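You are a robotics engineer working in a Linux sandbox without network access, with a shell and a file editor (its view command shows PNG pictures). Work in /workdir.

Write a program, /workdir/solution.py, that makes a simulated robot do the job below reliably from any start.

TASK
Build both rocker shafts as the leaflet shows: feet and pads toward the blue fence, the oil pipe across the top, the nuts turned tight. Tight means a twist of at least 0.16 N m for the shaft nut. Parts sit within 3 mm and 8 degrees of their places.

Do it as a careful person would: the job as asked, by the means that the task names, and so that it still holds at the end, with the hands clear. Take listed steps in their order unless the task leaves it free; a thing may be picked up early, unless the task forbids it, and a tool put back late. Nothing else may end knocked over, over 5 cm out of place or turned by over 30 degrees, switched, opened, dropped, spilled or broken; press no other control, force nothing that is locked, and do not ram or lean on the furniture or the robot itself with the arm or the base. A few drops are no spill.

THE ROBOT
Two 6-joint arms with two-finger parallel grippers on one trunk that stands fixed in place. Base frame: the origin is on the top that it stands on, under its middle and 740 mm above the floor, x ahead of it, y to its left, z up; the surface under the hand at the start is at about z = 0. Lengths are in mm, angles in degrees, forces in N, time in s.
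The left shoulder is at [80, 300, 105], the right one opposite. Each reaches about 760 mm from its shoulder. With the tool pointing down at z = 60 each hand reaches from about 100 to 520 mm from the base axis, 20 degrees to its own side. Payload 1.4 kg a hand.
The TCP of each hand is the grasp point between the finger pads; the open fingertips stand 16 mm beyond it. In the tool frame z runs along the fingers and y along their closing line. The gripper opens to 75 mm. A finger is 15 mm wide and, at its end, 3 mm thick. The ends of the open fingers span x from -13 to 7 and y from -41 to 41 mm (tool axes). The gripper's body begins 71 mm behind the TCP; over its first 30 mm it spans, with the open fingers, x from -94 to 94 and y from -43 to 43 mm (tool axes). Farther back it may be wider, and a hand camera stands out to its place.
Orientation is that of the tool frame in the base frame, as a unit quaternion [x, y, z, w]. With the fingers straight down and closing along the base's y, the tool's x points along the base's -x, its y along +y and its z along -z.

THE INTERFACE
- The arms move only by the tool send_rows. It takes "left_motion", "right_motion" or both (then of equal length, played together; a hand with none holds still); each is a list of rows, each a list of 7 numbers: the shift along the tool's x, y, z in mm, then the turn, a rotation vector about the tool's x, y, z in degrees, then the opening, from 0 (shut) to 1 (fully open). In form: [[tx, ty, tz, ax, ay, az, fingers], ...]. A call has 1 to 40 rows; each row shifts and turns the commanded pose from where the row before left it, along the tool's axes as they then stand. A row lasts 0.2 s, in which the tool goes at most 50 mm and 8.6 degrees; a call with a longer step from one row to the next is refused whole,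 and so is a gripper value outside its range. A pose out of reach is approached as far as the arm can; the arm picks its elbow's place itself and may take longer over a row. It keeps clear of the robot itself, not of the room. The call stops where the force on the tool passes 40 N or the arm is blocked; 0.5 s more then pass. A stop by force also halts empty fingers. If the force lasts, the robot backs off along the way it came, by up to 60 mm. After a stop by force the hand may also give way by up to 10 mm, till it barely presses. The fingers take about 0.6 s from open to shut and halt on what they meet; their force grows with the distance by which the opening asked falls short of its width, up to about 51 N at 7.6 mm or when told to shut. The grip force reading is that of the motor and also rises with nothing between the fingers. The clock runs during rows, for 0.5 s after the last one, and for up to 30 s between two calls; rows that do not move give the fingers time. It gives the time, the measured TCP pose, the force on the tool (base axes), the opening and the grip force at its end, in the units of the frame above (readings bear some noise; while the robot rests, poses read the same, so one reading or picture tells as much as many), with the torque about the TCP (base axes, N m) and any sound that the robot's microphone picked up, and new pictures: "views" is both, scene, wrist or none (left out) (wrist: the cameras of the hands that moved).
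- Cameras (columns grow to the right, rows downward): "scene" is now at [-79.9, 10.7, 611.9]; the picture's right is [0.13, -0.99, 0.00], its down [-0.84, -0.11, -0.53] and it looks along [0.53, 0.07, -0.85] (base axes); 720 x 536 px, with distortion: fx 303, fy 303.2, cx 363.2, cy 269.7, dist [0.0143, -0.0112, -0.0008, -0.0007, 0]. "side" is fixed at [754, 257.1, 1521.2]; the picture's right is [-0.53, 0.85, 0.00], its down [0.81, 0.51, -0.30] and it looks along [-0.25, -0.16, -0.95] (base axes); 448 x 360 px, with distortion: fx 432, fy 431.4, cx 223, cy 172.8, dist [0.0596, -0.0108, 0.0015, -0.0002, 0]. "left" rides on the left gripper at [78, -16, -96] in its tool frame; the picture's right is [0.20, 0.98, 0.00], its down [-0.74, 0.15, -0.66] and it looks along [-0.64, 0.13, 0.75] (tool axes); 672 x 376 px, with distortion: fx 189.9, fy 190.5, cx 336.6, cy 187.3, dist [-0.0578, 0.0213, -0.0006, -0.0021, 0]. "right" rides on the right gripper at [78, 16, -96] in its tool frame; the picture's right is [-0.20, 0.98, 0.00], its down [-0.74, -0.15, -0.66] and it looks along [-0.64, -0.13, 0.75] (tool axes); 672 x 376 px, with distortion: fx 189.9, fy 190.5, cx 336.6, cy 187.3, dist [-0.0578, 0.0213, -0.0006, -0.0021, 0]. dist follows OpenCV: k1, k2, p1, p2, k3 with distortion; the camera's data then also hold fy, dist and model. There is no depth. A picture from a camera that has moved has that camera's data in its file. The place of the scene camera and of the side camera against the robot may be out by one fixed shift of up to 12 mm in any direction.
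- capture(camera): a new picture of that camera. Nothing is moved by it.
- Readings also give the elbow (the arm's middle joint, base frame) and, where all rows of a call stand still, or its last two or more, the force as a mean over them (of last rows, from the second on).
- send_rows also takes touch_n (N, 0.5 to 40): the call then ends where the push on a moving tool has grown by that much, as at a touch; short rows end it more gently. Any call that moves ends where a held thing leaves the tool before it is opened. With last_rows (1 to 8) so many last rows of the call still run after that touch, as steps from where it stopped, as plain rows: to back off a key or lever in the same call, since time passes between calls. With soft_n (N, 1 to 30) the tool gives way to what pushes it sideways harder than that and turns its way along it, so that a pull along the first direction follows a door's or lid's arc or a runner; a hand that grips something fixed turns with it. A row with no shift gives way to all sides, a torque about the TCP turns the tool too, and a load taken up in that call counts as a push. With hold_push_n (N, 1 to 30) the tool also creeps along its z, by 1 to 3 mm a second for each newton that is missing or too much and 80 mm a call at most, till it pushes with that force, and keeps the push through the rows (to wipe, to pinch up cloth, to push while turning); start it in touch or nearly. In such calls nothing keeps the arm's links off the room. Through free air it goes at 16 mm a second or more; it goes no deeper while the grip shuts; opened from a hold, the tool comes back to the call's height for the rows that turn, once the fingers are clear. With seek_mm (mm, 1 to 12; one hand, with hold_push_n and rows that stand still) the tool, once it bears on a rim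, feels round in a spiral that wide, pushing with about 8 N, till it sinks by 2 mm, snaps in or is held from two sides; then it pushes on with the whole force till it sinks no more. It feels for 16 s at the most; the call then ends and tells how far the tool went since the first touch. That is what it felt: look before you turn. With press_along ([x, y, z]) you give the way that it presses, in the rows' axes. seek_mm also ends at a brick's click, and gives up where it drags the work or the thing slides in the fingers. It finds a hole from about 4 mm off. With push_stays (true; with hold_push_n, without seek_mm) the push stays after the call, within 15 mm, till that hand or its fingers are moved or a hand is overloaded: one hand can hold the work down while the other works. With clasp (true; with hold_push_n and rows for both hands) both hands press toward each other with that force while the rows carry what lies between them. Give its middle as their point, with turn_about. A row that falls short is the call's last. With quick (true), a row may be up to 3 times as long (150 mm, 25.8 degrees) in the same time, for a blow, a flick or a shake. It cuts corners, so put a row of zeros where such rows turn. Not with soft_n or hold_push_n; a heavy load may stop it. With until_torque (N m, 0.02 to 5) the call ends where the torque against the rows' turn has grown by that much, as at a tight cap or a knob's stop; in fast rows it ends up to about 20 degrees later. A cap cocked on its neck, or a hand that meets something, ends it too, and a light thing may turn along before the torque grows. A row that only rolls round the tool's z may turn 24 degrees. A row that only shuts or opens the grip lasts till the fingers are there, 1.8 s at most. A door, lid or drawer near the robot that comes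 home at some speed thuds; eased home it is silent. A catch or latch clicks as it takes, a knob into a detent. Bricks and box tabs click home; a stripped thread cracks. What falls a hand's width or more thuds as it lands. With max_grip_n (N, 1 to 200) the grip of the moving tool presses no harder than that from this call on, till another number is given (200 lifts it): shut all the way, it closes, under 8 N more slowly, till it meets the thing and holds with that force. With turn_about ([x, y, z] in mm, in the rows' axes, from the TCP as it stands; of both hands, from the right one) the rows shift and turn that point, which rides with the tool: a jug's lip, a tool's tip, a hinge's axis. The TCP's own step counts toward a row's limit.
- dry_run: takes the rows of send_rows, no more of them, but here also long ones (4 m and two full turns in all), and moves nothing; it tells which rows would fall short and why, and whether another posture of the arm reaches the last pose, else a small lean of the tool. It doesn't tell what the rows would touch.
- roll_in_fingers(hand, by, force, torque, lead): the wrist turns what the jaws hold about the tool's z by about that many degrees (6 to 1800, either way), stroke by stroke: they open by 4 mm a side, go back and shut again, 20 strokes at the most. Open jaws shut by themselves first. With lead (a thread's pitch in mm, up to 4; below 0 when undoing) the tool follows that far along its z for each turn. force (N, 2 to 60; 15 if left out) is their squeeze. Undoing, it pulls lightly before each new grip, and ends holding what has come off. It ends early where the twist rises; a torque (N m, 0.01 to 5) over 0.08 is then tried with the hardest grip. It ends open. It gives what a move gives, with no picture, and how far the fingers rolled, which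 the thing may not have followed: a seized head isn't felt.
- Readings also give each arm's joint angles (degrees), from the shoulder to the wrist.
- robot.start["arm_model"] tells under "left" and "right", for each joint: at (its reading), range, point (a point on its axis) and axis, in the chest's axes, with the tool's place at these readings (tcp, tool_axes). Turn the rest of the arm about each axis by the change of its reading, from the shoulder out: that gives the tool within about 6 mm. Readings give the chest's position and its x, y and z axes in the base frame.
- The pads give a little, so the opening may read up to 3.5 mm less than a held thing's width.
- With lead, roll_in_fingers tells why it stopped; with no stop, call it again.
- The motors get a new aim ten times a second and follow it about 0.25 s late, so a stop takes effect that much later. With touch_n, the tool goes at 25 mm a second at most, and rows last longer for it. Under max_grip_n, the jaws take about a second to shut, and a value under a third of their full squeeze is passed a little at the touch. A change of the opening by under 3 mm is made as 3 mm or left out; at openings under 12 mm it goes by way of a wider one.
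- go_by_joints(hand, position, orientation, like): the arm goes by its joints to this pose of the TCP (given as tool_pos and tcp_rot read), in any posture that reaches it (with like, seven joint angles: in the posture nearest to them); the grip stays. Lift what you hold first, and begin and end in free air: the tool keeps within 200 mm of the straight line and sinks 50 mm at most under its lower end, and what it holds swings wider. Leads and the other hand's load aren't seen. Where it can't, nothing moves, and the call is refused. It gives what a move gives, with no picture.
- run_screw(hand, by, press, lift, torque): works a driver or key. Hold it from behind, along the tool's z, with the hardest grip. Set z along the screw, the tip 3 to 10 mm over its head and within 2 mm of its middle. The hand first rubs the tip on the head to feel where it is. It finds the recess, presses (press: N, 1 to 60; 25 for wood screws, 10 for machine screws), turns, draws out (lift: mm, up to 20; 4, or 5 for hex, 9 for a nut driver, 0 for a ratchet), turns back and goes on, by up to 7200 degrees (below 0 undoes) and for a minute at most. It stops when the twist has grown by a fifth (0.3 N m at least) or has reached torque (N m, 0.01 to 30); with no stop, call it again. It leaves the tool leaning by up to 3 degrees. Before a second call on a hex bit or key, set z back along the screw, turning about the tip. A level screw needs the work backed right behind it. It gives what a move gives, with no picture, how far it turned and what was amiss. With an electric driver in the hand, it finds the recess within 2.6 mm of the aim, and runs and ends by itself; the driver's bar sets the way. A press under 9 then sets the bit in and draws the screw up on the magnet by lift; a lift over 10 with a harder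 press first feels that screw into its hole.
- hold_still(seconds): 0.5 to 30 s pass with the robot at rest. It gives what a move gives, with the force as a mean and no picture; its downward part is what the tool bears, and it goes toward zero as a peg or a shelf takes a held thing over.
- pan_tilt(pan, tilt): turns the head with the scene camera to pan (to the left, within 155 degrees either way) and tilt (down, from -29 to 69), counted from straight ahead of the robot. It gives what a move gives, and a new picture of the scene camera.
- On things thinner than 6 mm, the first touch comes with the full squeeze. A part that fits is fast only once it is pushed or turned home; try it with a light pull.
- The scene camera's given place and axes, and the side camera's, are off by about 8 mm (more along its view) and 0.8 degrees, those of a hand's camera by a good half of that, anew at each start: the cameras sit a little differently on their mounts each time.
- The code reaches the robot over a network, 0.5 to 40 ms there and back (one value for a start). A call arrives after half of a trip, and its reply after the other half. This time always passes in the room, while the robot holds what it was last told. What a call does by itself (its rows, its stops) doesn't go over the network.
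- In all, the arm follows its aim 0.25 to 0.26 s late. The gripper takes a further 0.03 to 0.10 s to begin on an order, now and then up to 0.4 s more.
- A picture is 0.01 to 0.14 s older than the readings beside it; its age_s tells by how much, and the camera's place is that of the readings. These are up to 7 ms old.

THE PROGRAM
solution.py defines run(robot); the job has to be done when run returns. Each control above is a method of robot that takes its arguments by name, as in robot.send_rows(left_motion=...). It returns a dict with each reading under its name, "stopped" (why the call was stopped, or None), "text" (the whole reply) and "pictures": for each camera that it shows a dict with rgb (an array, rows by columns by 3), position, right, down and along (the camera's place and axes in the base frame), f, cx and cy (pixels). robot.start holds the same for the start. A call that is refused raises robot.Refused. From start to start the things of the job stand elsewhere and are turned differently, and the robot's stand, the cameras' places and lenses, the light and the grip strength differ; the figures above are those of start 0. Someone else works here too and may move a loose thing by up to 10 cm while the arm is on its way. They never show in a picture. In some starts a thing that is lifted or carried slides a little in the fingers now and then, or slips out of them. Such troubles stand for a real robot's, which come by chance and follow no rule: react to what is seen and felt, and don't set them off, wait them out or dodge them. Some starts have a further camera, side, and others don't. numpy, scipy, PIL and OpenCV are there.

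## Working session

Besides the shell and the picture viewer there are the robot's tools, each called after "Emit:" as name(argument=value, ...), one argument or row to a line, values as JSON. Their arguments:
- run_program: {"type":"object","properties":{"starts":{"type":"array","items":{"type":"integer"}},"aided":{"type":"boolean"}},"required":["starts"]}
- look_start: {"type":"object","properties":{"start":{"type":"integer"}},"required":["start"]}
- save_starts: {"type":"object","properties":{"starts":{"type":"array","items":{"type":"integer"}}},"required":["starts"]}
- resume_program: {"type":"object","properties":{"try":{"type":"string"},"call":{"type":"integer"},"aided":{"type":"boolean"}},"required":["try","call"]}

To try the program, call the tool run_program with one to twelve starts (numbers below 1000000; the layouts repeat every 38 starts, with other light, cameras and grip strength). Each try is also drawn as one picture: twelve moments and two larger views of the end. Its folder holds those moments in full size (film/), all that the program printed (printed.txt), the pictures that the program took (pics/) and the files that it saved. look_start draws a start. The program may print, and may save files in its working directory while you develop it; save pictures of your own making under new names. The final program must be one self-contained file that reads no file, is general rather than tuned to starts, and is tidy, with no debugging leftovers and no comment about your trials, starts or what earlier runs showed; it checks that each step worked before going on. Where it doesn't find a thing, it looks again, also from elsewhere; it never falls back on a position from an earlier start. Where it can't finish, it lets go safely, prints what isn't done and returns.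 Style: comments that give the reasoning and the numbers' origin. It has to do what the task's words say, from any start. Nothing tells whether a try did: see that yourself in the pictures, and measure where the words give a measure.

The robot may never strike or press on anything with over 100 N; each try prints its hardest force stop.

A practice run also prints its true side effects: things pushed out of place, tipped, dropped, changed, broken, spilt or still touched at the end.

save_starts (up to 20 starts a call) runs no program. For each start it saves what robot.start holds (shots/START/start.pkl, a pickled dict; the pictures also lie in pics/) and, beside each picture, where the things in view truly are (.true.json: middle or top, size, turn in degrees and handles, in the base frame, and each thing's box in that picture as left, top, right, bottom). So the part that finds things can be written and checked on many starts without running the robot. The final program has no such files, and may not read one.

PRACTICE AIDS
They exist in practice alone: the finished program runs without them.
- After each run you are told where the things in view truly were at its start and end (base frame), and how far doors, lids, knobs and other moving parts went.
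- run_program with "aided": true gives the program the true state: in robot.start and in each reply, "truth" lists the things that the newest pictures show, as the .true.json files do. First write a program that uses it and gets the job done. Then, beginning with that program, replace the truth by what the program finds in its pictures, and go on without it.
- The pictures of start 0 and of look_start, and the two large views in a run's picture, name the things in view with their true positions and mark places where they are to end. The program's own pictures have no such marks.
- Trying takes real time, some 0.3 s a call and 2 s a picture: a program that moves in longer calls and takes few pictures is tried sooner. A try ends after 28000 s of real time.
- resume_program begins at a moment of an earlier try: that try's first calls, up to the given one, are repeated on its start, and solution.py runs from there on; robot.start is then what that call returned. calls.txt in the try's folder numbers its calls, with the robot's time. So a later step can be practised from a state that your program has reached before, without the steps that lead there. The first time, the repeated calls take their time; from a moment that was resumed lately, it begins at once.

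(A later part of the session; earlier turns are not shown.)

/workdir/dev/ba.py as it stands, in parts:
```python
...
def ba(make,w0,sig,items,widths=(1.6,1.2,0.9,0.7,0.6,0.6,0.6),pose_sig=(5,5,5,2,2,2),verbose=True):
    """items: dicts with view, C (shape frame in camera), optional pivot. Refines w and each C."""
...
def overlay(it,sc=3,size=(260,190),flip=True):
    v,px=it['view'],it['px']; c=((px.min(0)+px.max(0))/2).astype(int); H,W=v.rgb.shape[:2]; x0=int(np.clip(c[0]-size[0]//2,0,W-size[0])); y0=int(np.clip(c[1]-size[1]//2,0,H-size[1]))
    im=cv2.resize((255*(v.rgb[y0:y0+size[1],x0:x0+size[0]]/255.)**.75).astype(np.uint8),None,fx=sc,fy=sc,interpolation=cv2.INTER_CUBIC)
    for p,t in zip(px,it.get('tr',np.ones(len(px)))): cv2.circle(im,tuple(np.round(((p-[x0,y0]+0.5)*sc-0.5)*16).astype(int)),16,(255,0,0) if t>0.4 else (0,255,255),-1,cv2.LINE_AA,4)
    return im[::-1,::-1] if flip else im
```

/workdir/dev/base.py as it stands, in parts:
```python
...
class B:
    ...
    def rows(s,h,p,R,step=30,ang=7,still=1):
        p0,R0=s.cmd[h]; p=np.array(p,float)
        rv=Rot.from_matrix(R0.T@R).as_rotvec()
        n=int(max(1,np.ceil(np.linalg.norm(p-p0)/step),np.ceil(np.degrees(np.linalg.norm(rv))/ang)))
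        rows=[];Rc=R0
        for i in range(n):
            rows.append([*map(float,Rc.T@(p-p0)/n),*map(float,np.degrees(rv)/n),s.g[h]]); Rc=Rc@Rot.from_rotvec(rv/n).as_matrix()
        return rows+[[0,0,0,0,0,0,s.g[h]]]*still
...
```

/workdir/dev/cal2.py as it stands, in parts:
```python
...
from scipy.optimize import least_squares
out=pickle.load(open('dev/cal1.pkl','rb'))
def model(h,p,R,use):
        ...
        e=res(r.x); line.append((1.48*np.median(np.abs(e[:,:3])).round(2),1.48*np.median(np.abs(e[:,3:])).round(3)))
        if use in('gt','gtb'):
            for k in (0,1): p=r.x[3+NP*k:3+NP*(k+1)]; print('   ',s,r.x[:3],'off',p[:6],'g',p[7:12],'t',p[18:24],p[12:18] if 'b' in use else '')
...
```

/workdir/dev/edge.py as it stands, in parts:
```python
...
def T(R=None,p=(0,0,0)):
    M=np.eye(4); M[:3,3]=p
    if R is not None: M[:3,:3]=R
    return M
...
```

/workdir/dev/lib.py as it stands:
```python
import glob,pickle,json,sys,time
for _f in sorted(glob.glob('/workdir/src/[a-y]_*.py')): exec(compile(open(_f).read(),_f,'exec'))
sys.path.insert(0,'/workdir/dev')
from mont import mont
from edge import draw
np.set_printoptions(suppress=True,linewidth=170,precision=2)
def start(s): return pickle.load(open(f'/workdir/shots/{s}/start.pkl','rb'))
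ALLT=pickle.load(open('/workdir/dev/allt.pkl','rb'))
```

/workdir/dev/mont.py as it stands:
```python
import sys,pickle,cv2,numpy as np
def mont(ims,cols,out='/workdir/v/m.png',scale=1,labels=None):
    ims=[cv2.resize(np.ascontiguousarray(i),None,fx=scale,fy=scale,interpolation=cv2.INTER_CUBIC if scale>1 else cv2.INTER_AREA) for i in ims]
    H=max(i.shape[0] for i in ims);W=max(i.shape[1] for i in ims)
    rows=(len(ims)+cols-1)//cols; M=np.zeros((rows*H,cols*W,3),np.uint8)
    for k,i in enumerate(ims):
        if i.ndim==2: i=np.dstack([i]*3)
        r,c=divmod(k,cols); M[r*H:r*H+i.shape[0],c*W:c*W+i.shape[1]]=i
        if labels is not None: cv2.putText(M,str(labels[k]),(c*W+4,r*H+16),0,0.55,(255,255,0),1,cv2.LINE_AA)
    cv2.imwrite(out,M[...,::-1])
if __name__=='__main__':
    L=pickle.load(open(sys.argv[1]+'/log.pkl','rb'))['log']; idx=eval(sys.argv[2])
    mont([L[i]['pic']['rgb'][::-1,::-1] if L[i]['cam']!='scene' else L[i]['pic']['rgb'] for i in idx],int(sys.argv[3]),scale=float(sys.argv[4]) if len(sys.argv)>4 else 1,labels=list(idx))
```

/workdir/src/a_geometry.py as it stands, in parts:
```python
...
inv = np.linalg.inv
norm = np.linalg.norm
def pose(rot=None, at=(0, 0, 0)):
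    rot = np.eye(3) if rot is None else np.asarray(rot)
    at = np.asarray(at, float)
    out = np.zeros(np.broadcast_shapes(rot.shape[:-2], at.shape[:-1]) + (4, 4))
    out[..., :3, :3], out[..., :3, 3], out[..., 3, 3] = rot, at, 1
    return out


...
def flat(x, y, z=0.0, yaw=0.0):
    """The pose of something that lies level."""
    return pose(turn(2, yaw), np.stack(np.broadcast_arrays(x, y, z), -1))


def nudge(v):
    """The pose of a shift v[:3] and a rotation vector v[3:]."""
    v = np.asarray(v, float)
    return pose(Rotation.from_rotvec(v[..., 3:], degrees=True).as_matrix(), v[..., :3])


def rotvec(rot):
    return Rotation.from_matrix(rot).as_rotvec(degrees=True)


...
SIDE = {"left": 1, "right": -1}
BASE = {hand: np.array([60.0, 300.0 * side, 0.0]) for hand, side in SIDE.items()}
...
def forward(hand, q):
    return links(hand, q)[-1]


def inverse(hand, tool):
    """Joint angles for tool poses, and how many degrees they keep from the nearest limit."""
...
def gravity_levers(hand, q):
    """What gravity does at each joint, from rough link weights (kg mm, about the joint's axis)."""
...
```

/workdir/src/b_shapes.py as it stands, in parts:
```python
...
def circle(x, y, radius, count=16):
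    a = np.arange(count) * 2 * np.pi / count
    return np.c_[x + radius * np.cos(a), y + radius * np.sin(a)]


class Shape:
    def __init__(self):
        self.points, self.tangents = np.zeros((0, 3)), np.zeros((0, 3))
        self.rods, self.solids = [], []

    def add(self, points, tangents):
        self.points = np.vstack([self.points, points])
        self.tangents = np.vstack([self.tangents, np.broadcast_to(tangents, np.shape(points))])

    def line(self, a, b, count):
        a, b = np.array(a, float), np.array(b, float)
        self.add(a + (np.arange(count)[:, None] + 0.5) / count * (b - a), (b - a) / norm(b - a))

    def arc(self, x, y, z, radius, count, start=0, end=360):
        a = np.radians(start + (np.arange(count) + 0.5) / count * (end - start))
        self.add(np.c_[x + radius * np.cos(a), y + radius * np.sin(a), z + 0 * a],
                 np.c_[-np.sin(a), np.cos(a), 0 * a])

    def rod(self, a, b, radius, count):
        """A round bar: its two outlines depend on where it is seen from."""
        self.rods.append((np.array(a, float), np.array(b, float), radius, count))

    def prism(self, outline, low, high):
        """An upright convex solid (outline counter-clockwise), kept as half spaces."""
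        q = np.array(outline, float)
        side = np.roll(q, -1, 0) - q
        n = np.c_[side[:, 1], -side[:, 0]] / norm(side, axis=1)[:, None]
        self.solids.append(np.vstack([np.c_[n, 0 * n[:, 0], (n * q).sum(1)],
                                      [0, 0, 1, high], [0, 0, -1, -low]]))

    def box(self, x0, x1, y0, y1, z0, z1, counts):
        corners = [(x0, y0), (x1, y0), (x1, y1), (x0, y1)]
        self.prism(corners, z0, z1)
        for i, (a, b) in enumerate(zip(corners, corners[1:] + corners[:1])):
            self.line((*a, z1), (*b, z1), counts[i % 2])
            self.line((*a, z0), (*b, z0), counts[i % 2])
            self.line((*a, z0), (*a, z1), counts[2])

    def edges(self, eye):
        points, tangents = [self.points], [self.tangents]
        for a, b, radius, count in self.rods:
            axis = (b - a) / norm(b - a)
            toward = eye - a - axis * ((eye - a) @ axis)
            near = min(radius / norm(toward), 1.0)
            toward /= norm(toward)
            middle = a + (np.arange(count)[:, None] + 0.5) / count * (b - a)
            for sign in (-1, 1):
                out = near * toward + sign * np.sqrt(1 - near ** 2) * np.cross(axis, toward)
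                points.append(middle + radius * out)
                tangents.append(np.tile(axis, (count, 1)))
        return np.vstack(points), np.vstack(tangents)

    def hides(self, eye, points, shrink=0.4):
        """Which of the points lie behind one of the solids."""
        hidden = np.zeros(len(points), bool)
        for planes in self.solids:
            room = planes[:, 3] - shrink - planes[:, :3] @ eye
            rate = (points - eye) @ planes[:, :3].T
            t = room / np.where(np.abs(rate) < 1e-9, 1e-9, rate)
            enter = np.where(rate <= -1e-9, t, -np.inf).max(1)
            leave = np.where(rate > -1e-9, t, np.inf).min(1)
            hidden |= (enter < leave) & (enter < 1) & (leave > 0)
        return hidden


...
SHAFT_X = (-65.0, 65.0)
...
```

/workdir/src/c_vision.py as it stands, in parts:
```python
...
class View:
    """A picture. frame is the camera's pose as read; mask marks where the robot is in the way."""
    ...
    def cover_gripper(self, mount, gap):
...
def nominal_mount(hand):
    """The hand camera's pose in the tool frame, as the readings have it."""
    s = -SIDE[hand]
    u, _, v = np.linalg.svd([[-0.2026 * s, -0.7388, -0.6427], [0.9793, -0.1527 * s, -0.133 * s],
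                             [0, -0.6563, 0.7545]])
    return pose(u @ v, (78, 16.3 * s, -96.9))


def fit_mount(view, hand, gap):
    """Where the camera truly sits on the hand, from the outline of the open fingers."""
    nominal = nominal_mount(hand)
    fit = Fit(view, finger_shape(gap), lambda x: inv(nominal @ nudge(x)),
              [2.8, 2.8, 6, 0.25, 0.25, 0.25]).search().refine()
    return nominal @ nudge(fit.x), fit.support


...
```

View /workdir/v/m.png

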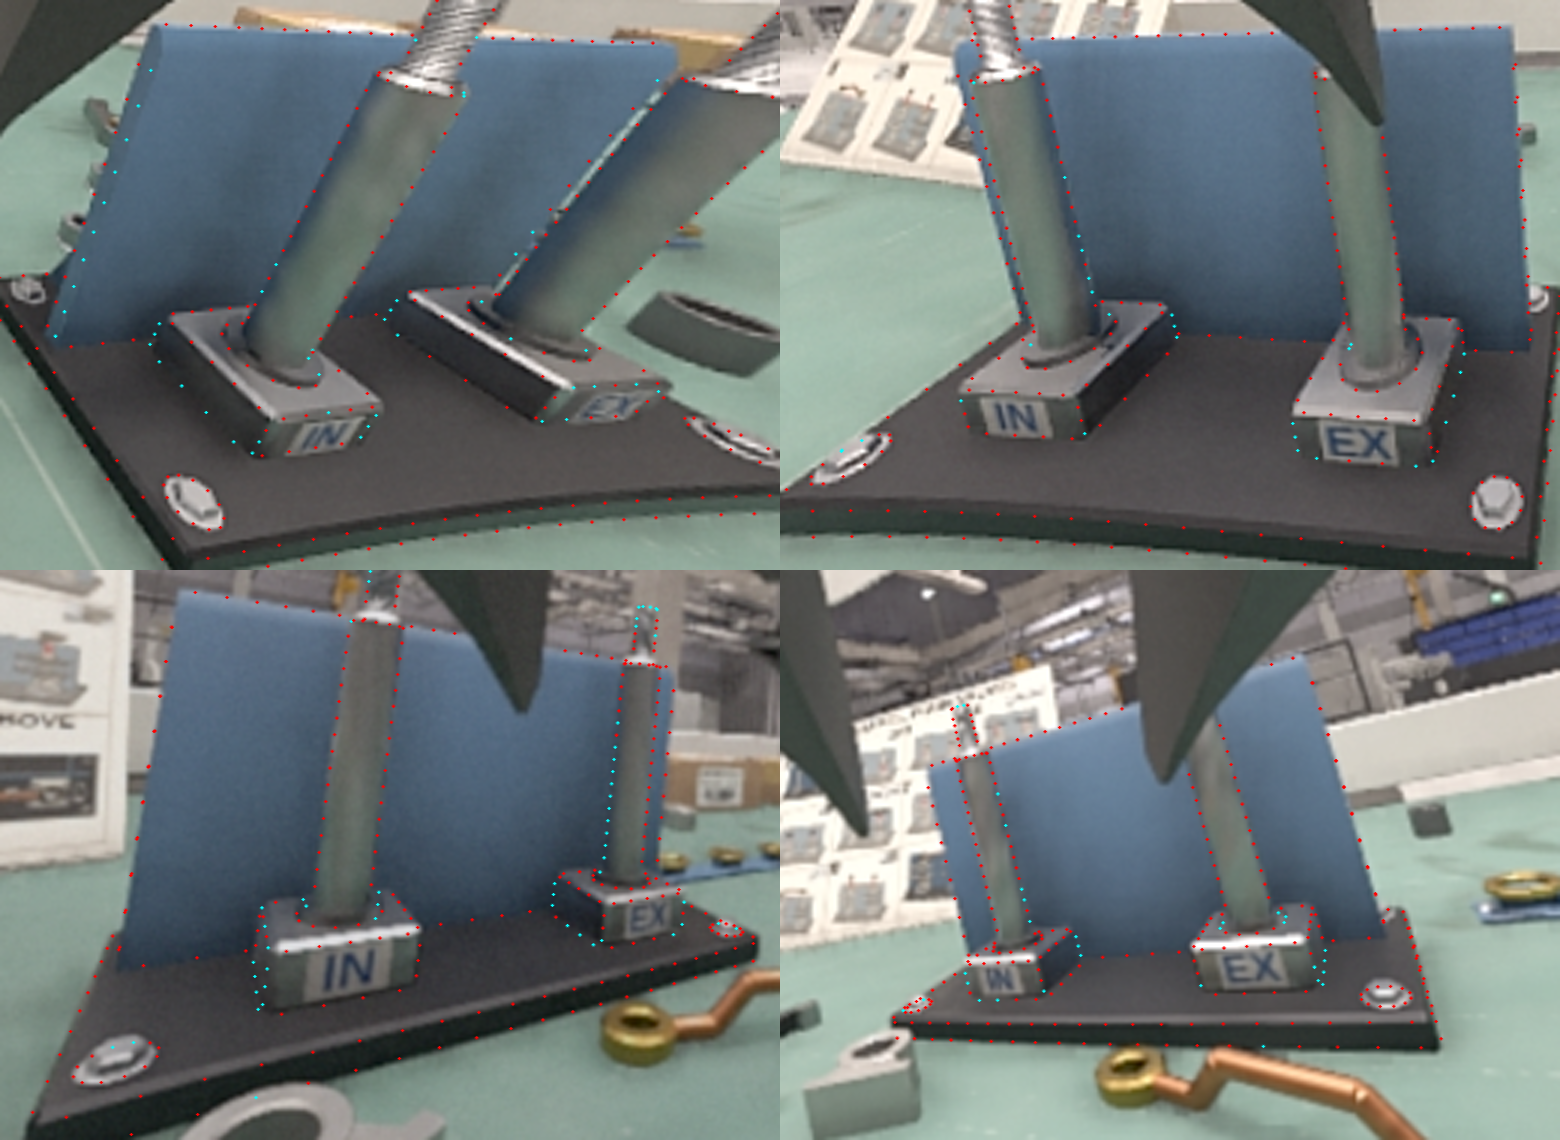

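```bash
cd /workdir; python3 - <<'E'
s=open('src/b_shapes.py').read()
a=s.index('class Shape:'); b=s.index('    def hides')
s=s[:a]+'''class Shape:
    """Edge points with their tangents. Where radii isn't 0 the point is on a round bar's axis."""

    def __init__(self):
        self.points, self.tangents, self.radii = np.zeros((0, 3)), np.zeros((0, 3)), np.zeros(0)
        self.solids = []

    def add(self, points, tangents, radius=0.0):
        self.points = np.vstack([self.points, points])
        self.tangents = np.vstack([self.tangents, np.broadcast_to(tangents, np.shape(points))])
        self.radii = np.r_[self.radii, np.broadcast_to(radius, len(points))]

    def line(self, a, b, count, radius=0.0):
        a, b = np.array(a, float), np.array(b, float)
        self.add(a + (np.arange(count)[:, None] + 0.5) / count * (b - a), (b - a) / norm(b - a), radius)

    def arc(self, x, y, z, radius, count, start=0, end=360):
        a = np.radians(start + (np.arange(count) + 0.5) / count * (end - start))
        self.add(np.c_[x + radius * np.cos(a), y + radius * np.sin(a), z + 0 * a],
                 np.c_[-np.sin(a), np.cos(a), 0 * a])

    def rod(self, a, b, radius, count):
        """A round bar: its two outlines depend on where it is seen from."""
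        self.line(a, b, count, radius)
        self.line(a, b, count, -radius)

    def prism(self, outline, low, high):
        """An upright convex solid (outline counter-clockwise), kept as half spaces."""
        q = np.array(outline, float)
        side = np.roll(q, -1, 0) - q
        n = np.c_[side[:, 1], -side[:, 0]] / norm(side, axis=1)[:, None]
        self.solids.append(np.vstack([np.c_[n, 0 * n[:, 0], (n * q).sum(1)],
                                      [0, 0, 1, high], [0, 0, -1, -low]]))

    def box(self, x0, x1, y0, y1, z0, z1, bevel, counts, foot=False):
        """A box with rounded edges, of which only the outline shows sharply."""
        def corners(inset):
            return [(x0 + inset, y0 + inset), (x1 - inset, y0 + inset),
                    (x1 - inset, y1 - inset), (x0 + inset, y1 - inset)]

        self.prism(corners(0.2 * bevel), z0 + 0.2 * bevel, z1 - 0.2 * bevel)
        ends = corners(bevel)
        for i, (a, b) in enumerate(zip(ends, ends[1:] + ends[:1])):
            for z in (z1 - bevel, z0 + bevel)[:1 + foot]:
                self.rod((*a, z), (*b, z), bevel, counts[i % 2])
            self.rod((*a, z0 + bevel), (*a, z1 - bevel), bevel, counts[2])

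    def edges(self, eye):
        toward = eye - self.points
        toward -= self.tangents * (toward * self.tangents).sum(1, keepdims=True)
        far = norm(toward, axis=1, keepdims=True) + 1e-9
        radii = self.radii[:, None]
        near = np.minimum(np.abs(radii) / far, 1.0)
        return self.points + (np.abs(radii) * near * toward + radii * np.sqrt(1 - near ** 2)
                              * np.cross(self.tangents, toward)) / far, self.tangents

'''+s[b:]
open('src/b_shapes.py','w').write(s)
E
cat > dev/cal5.py <<'E'
from ba import *
out=pickle.load(open('dev/cal4.pkl','rb'))
W=dict(px0=-135,px1=125,py0=-45,py1=75,pz=12,pb=2,fx0=-130,fx1=116,fy0=30,fy1=38,fz=149,fb=2,ffoot=30,bx=24.3,by0=-23,by1=25,bz=32,bb=1.5,bossr=14.6,bossz=34,sr=9.7,shz=143.6,shr=9.4,tr=5.3,tz=173.7,trr=5,lx=-121.8,rx=111.8,by=-31.6,wr=8.3,wz=13,ztop=12.3,lab=14.5,lab0=13,lab1=29,laby=-23)
def make(px0,px1,py0,py1,pz,pb,fx0,fx1,fy0,fy1,fz,fb,ffoot,bx,by0,by1,bz,bb,bossr,bossz,sr,shz,shr,tr,tz,trr,lx,rx,by,wr,wz,ztop,lab,lab0,lab1,laby):
    s=Shape()
    s.box(px0,px1,py0,py1,0,pz,pb,(20,10,1),True); s.box(fx0,fx1,fy0,fy1,10,fz,fb,(24,1,12))
    s.line((fx0+3,ffoot,ztop),(fx1-3,ffoot,ztop),16)
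    for x in SHAFT_X:
        s.box(x-bx,x+bx,by0,by1,10,bz,bb,(5,5,2))
        s.arc(x,0,bossz,bossr,12)
        s.prism(circle(x,0,sr),30,shz); s.prism(circle(x,0,tr),shz,tz)
        s.rod((x,0,40),(x,0,140),sr,16); s.rod((x,0,149),(x,0,169),tr,5); s.arc(x,0,shz,shr,12); s.arc(x,0,tz,trr,8)
    for x in (lx,rx): s.arc(x,by,wz,wr,12)
    return s
if __name__=='__main__':
  allit=[]
  for s in (0,1,21):
    items=[]
    for h in SIDE:
        for r in out[s,h]['res']:
            if r['sup']>0.5:
                v=View(r['pic']); v.cover_gripper(r['M'],75); items.append(dict(view=v,C=inv(r['T']@r['M'])@out[s,h]['F'],r=r,F=out[s,h]['F']))
    w=ba(make,W,dict(pb=0.3,fb=0.3,bb=0.3),items,widths=(1.6,1.2,0.9,0.7,0.6,0.6,0.6,0.5,0.5),pose_sig=(20,20,20,5,5,5))
    for it in items: it['r']['T']=it['F']@inv(it['C'])@inv(it['r']['M'])
    allit+=[items[12],items[-9]]
  pickle.dump(out,open('dev/cal5.pkl','wb'))
  mont([overlay(it) for it in allit[:2]],2)
E
python3 dev/cal5.py; sed -i "s/cal1.pkl/cal5.pkl/; s/for use in (.*/for use in ('','t','g','b','B','s','w','gt','gtb','gtB','gtw','gtbw'):/; s/if use in('gt','gtb')/if use in('gtb',)/" dev/cal2.py; python3 dev/cal2.py
```

```text
sup 0.73 rms 0.48 px0=-134.54 px1=124.79 py0=-44.59 py1=74.54 pz=9.69 pb=0.00 fx0=-129.63 fx1=115.69 fy0=30.43 fy1=38.87 fz=148.62 fb=3.29 ffoot=30.27 bx=24.10 by0=-22.73 by1=24.13 bz=31.72 bb=0.00 bossr=14.68 bossz=33.97 sr=9.75 shz=143.78 shr=9.50 tr=5.38 tz=173.59 trr=5.07 lx=-121.80 rx=111.91 by=-31.93 wr=8.11 wz=12.88 ztop=11.61 lab=14.50 lab0=13.00 lab1=29.00 laby=-23.00
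sup 0.69 rms 0.48 px0=-134.69 px1=124.67 py0=-44.51 py1=74.20 pz=9.33 pb=0.00 fx0=-129.52 fx1=115.63 fy0=29.32 fy1=40.12 fz=148.33 fb=5.32 ffoot=30.43 bx=24.28 by0=-23.16 by1=24.71 bz=31.54 bb=0.00 bossr=14.75 bossz=33.89 sr=9.76 shz=143.51 shr=9.46 tr=5.37 tz=173.97 trr=5.05 lx=-121.93 rx=111.88 by=-31.86 wr=8.29 wz=12.59 ztop=11.35 lab=14.50 lab0=13.00 lab1=29.00 laby=-23.00
sup 0.68 rms 0.49 px0=-134.59 px1=124.45 py0=-44.43 py1=74.40 pz=9.36 pb=0.00 fx0=-129.38 fx1=115.57 fy0=29.34 fy1=39.69 fz=148.14 fb=5.11 ffoot=30.44 bx=24.21 by0=-23.14 by1=25.03 bz=31.47 bb=0.00 bossr=14.66 bossz=33.87 sr=9.75 shz=143.43 shr=9.39 tr=5.35 tz=173.70 trr=5.02 lx=-121.90 rx=111.82 by=-31.88 wr=8.30 wz=12.74 ztop=11.32 lab=14.50 lab0=13.00 lab1=29.00 laby=-23.00
'' [1.63 0.34 1.91 0.34 1.21 0.33]
't' [1.54 0.25 1.07 0.31 1.08 0.29]
'g' [1.35 0.33 1.92 0.45 1.15 0.29]
'b' [1.32 0.33 1.39 0.32 1.07 0.29]
'B' [1.05 0.23 1.63 0.26 1.23 0.28]
's' [1.08 0.38 1.32 0.33 0.96 0.25]
'w' [0.99 0.3  1.45 0.32 0.81 0.24]
'gt' [1.27 0.24 0.86 0.29 0.81 0.28]
    0 [-2.52  7.99  0.25] off [-0.23  0.15  0.6   0.61 -2.05 -1.47] g [-0.   -0.09  0.54 -0.38  0.  ] t [-0.75 -0.56  0.6  -0.64  0.11 -1.03] [-0.24 -0.05 -0.06 -0.03 -0.08 -0.16]
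    0 [-2.52  7.99  0.25] off [ 1.16 -0.42  0.38 -2.27 -0.32 -3.8 ] g [ 0.25  0.34  0.39  0.56 -0.  ] t [ 0.31 -0.78  0.1   0.69  0.12 -3.2 ] [-0.18  0.01 -0.04 -0.04 -0.04 -0.05]
    1 [-11.2    2.92   2.63] off [ 1.89  0.22  0.48  1.33 -1.37  1.33] g [ 0.08 -0.93  0.67  0.14 -0.16] t [ 0.97  0.73  1.14 -0.3  -0.11  0.76] [-0.2  -0.07 -0.03 -0.06 -0.06 -0.02]
    1 [-11.2    2.92   2.63] off [ 1.93 -0.22  0.6  -4.61 -0.77  1.81] g [ 0.41 -0.89  0.59  1.64  0.  ] t [ 3.71  1.88 -4.49  0.49 -0.22  0.34] [-0.14 -0.   -0.01 -0.03 -0.08  0.06]
    21 [-0.8  -5.86  0.88] off [ 0.91  0.26  1.06  3.12 -0.48  0.71] g [ 0.06 -2.91  1.37  1.68 -0.14] t [ 0.74  0.5   3.63 -0.08 -0.59  0.33] [-0.22 -0.02 -0.04 -0.07 -0.21  0.02]
    21 [-0.8  -5.86  0.88] off [ 1.54 -0.53  1.81 -1.15  0.67 -0.09] g [ 0.38 -2.65  1.03  1.48  0.63] t [-1.12  0.45 -0.21  0.41 -0.17 -0.43] [-0.1  -0.04 -0.03  0.01 -0.05  0.08]
'gtb' [0.95 0.19 0.68 0.25 0.7  0.23]
'gtB' [0.75 0.22 0.68 0.24 0.68 0.25]
'gtw' [1.01 0.23 0.7  0.27 0.68 0.24]
'gtbw' [0.75 0.19 1.14 0.34 0.64 0.23]
```

```bash
cd /workdir; cat > dev/cal6.py <<'E'
from lib import *
from scipy.optimize import minimize
out=pickle.load(open('dev/cal5.pkl','rb'))
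def six(D): return np.concatenate([D[...,:3,3],rotvec(D[...,:3,:3])],-1)
data=[]
for s in (0,1,21):
    F=out[s,'left']['F']; rows=[]
    for hi,h in enumerate(SIDE):
        R=[r for r in out[s,h]['res'] if r['sup']>0.55]; off=np.median([inverse(h,r['T'])[0]-r['q'] for r in R],0)
        for r in R:
            T0=forward(h,r['q']+off); J=six(inv(T0)@forward(h,r['q']+off+0.01*np.eye(6))).T/0.01
            JF=np.array([six(inv(r['T'])@F@flat(e[0],e[1],0,e[2])@inv(F)@r['T']) for e in 0.01*np.eye(3)]).T/0.01
            JB=np.array([six(inv(T0)@pose(at=BASE[h])@nudge(e)@pose(at=-BASE[h])@T0) for e in 0.01*np.eye(6)]).T/0.01
            rows.append(dict(h=hi,y=six(inv(T0)@r['T'])+J@off,J=J,JF=JF,JB=JB,q=r['q'],lev=gravity_levers(h,r['q'])/[1,1000,1000,100,100,100],lag=np.clip((r['qc']-r['q'])/0.6,-1,1),C=inv(r['info']+1e-3*np.eye(6))))
    data.append(rows)
def comps(rows):
    n=len(rows); J=np.array([r['J'] for r in rows]); q=np.array([r['q'] for r in rows]); same=np.equal.outer(*[[r['h'] for r in rows]]*2)
    def jk(k): return np.einsum('iaj,ikj,kbj->iakb',J,k*same[...,None],J).reshape(6*n,6*n)
    def lin(M,sm=same): return (np.einsum('iaj,kbj->iakb',M,M)*sm[:,None,:,None]).reshape(6*n,6*n)
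    dq=q[:,None]-q; C={}
    for nm,sel in (('off123',[1,1,1,0,0,0]),('off456',[0,0,0,1,1,1])): C[nm]=jk(np.ones_like(dq)*sel)
    for k in (1,2,3,5,9): C['h%d'%k]=jk(np.cos(k*np.radians(dq)))
    for nm in ('lev','lag'): v=np.array([r[nm] for r in rows]); C[nm]=jk(v[:,None]*v)
    C['white']=jk(np.eye(n)[...,None]*np.ones(6))
    I=np.tile(np.eye(6),(n,1,1)); C['tpos']=lin(I[...,:3]); C['trot']=lin(I[...,3:])
    JB=np.array([r['JB'] for r in rows]); C['bpos']=lin(JB[...,:3]); C['brot']=lin(JB[...,3:])
    C['se']=lin(I*[1,1,1,.25,.25,.25],same*np.exp(-0.5*(dq**2).sum(2)/40**2))
    from scipy.linalg import block_diag
    C['meas']=block_diag(*[r['C'] for r in rows])
    return C,lin(np.array([r['JF'] for r in rows])*[10,10,3],np.ones((n,n))),np.concatenate([r['y'] for r in rows])
D=[comps(r) for r in data]; names=list(D[0][0])
def f(p):
    L=0;g=np.zeros(len(p))
    for C,K0,y in D:
        K=K0+sum(np.exp(2*a)*C[k] for a,k in zip(p,names)); Ki=inv(K); al=Ki@y; L+=0.5*y@al+0.5*np.linalg.slogdet(K)[1]; Wm=Ki-np.outer(al,al)
        g+=[np.exp(2*a)*(Wm*C[k]).sum() for a,k in zip(p,names)]
    return L,g
r=minimize(f,np.full(len(names),-1.),jac=True,method='L-BFGS-B'); print(r.fun,{k:round(float(np.exp(a)),2) for k,a in zip(names,r.x)})
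E
time python3 dev/cal6.py
```

```text
-168.0529893168102 {'off123': 0.28, 'off456': 2.51, 'h1': 0.01, 'h2': 0.04, 'h3': 0.0, 'h5': 0.0, 'h9': 0.0, 'lev': 0.37, 'lag': 0.1, 'white': 0.04, 'tpos': 2.0, 'trot': 0.14, 'bpos': 5.83, 'brot': 0.41, 'se': 0.45, 'meas': 2.04}
real	0m3.022s
user	0m5.403s
sys	0m0.192s
```

```bash
cd /workdir; python3 - <<'E'
s=open('dev/cal6.py').read()
s=s.replace("for nm,sel in (('off123',[1,1,1,0,0,0]),('off456',[0,0,0,1,1,1])): C[nm]=jk(np.ones_like(dq)*sel)","for j in range(6): C['off%d'%j]=jk(np.ones_like(dq)*np.eye(6)[j])")
s=s.replace("for k in (1,2,3,5,9)","for k in (1,2)")
s=s.replace("C['tpos']=lin(I[...,:3]); C['trot']=lin(I[...,3:])","C.update({'t%d'%j:lin(I[...,j:j+1]) for j in range(6)})")
s=s.replace("C['bpos']=lin(JB[...,:3]); C['brot']=lin(JB[...,3:])","C.update({'b%d'%j:lin(JB[...,j:j+1]) for j in range(5)}); C['bz']=lin(JB[...,2:3],np.ones((n,n))); C['bxy']=lin(JB[...,3:5],np.ones((n,n)))")
s+='''
for rows,(C,K0,y) in zip(data,D):
    sg=dict(zip(names,np.exp(r.x))); al=np.linalg.solve(K0+sum(sg[k]**2*C[k] for k in names),y).reshape(-1,6)
    for h in (0,1):
        m=[i for i,x in enumerate(rows) if x['h']==h]; S=lambda k:np.array([sg[k%j]**2 for j in range(6) if k%j in sg])
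        print('off',S('off%d')*sum(rows[i]['J'].T@al[i] for i in m),'t',S('t%d')*al[m].sum(0),'b',S('b%d')*sum(rows[i]['JB'].T@al[i] for i in m)[:5],'g',sg['lev']**2*sum(rows[i]['J'].T@al[i]*rows[i]['lev'] for i in m)[1:],'lag',sg['lag']**2*sum(rows[i]['J'].T@al[i]*rows[i]['lag'] for i in m))
'''
open('dev/cal7.py','w').write(s)
E
python3 dev/cal7.py; python3 - <<'E'
import sys; sys.path.insert(0,'/workdir/dev')
from lib import *
out=pickle.load(open('/workdir/dev/cal5.pkl','rb'))
for k in out:
    h=k[1]; D=inv(nominal_mount(h))@out[k]['M']; print(k,'mount shift in tool',out[k]['M'][:3,3]-nominal_mount(h)[:3,3],rotvec(D[:3,:3]), np.array([ (lambda M:np.r_[M[:3,3]-nominal_mount(h)[:3,3]])(fit_mount(View(r['pic']),h,75)[0]) for r in out[k]['res'][::7]]).round(1).tolist())
E
```

```text
-190.59466203778297 {'off0': 0.13, 'off1': 0.21, 'off2': 0.2, 'off3': 2.51, 'off4': 1.11, 'off5': 3.37, 'h1': 0.0, 'h2': 0.05, 'lev': 0.34, 'lag': 0.1, 'white': 0.04, 't0': 1.66, 't1': 0.68, 't2': 3.11, 't3': 0.19, 't4': 0.0, 't5': 0.01, 'b0': 10.46, 'b1': 2.72, 'b2': 0.0, 'b3': 0.13, 'b4': 0.0, 'bz': 4.42, 'bxy': 0.43, 'se': 0.47, 'meas': 2.03}
off [-0.08  0.11  0.09  1.47 -1.97 -2.26] t [-0.49  0.68  0.28 -0.18  0.   -0.  ] b [-1.75 -3.77 -0.    0.03  0.  ] g [ 0.26  0.13  0.35  0.37 -0.  ] lag [-0.2  -0.08 -0.04 -0.03 -0.03 -0.08]
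off [ 0.11 -0.08  0.24 -1.96 -0.49 -7.19] t [-1.11  0.24 -2.48  0.05  0.   -0.  ] b [-8.87  2.48  0.   -0.03 -0.  ] g [0.33 0.34 0.12 0.43 0.  ] lag [-0.21 -0.   -0.02 -0.01 -0.05  0.01]
off [ 0.04  0.23  0.03  1.72 -1.3   2.01] t [-0.15  0.5  -0.72 -0.16 -0.   -0.  ] b [ 7.75 -0.87 -0.    0.09 -0.  ] g [ 0.34  0.04  0.26  0.21 -0.  ] lag [-0.21 -0.04 -0.02 -0.06 -0.03 -0.05]
off [-0.02 -0.13  0.02 -4.42 -0.95  2.3 ] t [ 3.4   1.03 -6.55  0.25 -0.   -0.  ] b [-12.75  -0.53   0.    -0.11   0.  ] g [ 0.37  0.06 -0.01  0.48 -0.  ] lag [-0.17 -0.03 -0.01 -0.03 -0.05  0.02]
off [-0.09 -0.05  0.07  3.   -0.48  1.3 ] t [-0.25  0.58 -0.88  0.16 -0.   -0.  ] b [14.44 -1.07 -0.    0.07 -0.  ] g [0.15 0.12 0.27 0.03 0.  ] lag [-0.16 -0.04 -0.05 -0.04 -0.06 -0.02]
off [ 0.09 -0.24 -0.11 -0.55  0.69 -0.49] t [-1.62  0.37 -2.38  0.19 -0.   -0.  ] b [-0.42  0.8  -0.   -0.07 -0.  ] g [ 0.3  -0.16  0.33  0.32  0.  ] lag [-0.26 -0.04 -0.02 -0.03 -0.07  0.02]
(0, 'left') mount shift in tool [ 3.31  1.45 -5.41] [0.07 0.26 0.11] [[3.5, 1.6, -5.4], [3.4, 1.6, -5.5], [3.5, 1.6, -5.2], [3.5, 1.8, -5.4]]
(0, 'right') mount shift in tool [-3.21  1.36  1.93] [ 0.17  0.05 -0.39] [[-3.1, 1.8, 2.0], [-3.1, 1.4, 2.0], [-3.1, 1.5, 1.9], [-3.2, 1.5, 1.6]]
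(1, 'left') mount shift in tool [ 3.22  4.26 -5.36] [0.08 0.36 0.16] [[3.6, 4.4, -5.5], [3.3, 4.5, -5.6], [3.3, 4.5, -5.1], [3.2, 4.6, -5.0]]
(1, 'right') mount shift in tool [  4.54   1.86 -10.46] [-0.11 -0.    0.14] [[4.5, 1.6, -11.1], [4.8, 2.4, -11.1], [4.6, 1.8, -10.7], [4.6, 1.7, -10.6]]
(21, 'left') mount shift in tool [0.26 2.54 2.52] [ 0.25  0.05 -0.  ] [[0.5, 2.5, 2.5], [0.3, 2.2, 2.1], [0.6, 2.2, 1.0], [-0.0, 2.7, 3.1]]
(21, 'right') mount shift in tool [-0.72  3.59 -7.81] [ 0.01  0.07 -0.06] [[-0.8, 3.8, -8.4], [-0.7, 3.7, -8.0], [-0.7, 3.7, -8.0], [-0.8, 3.6, -7.9]]
```

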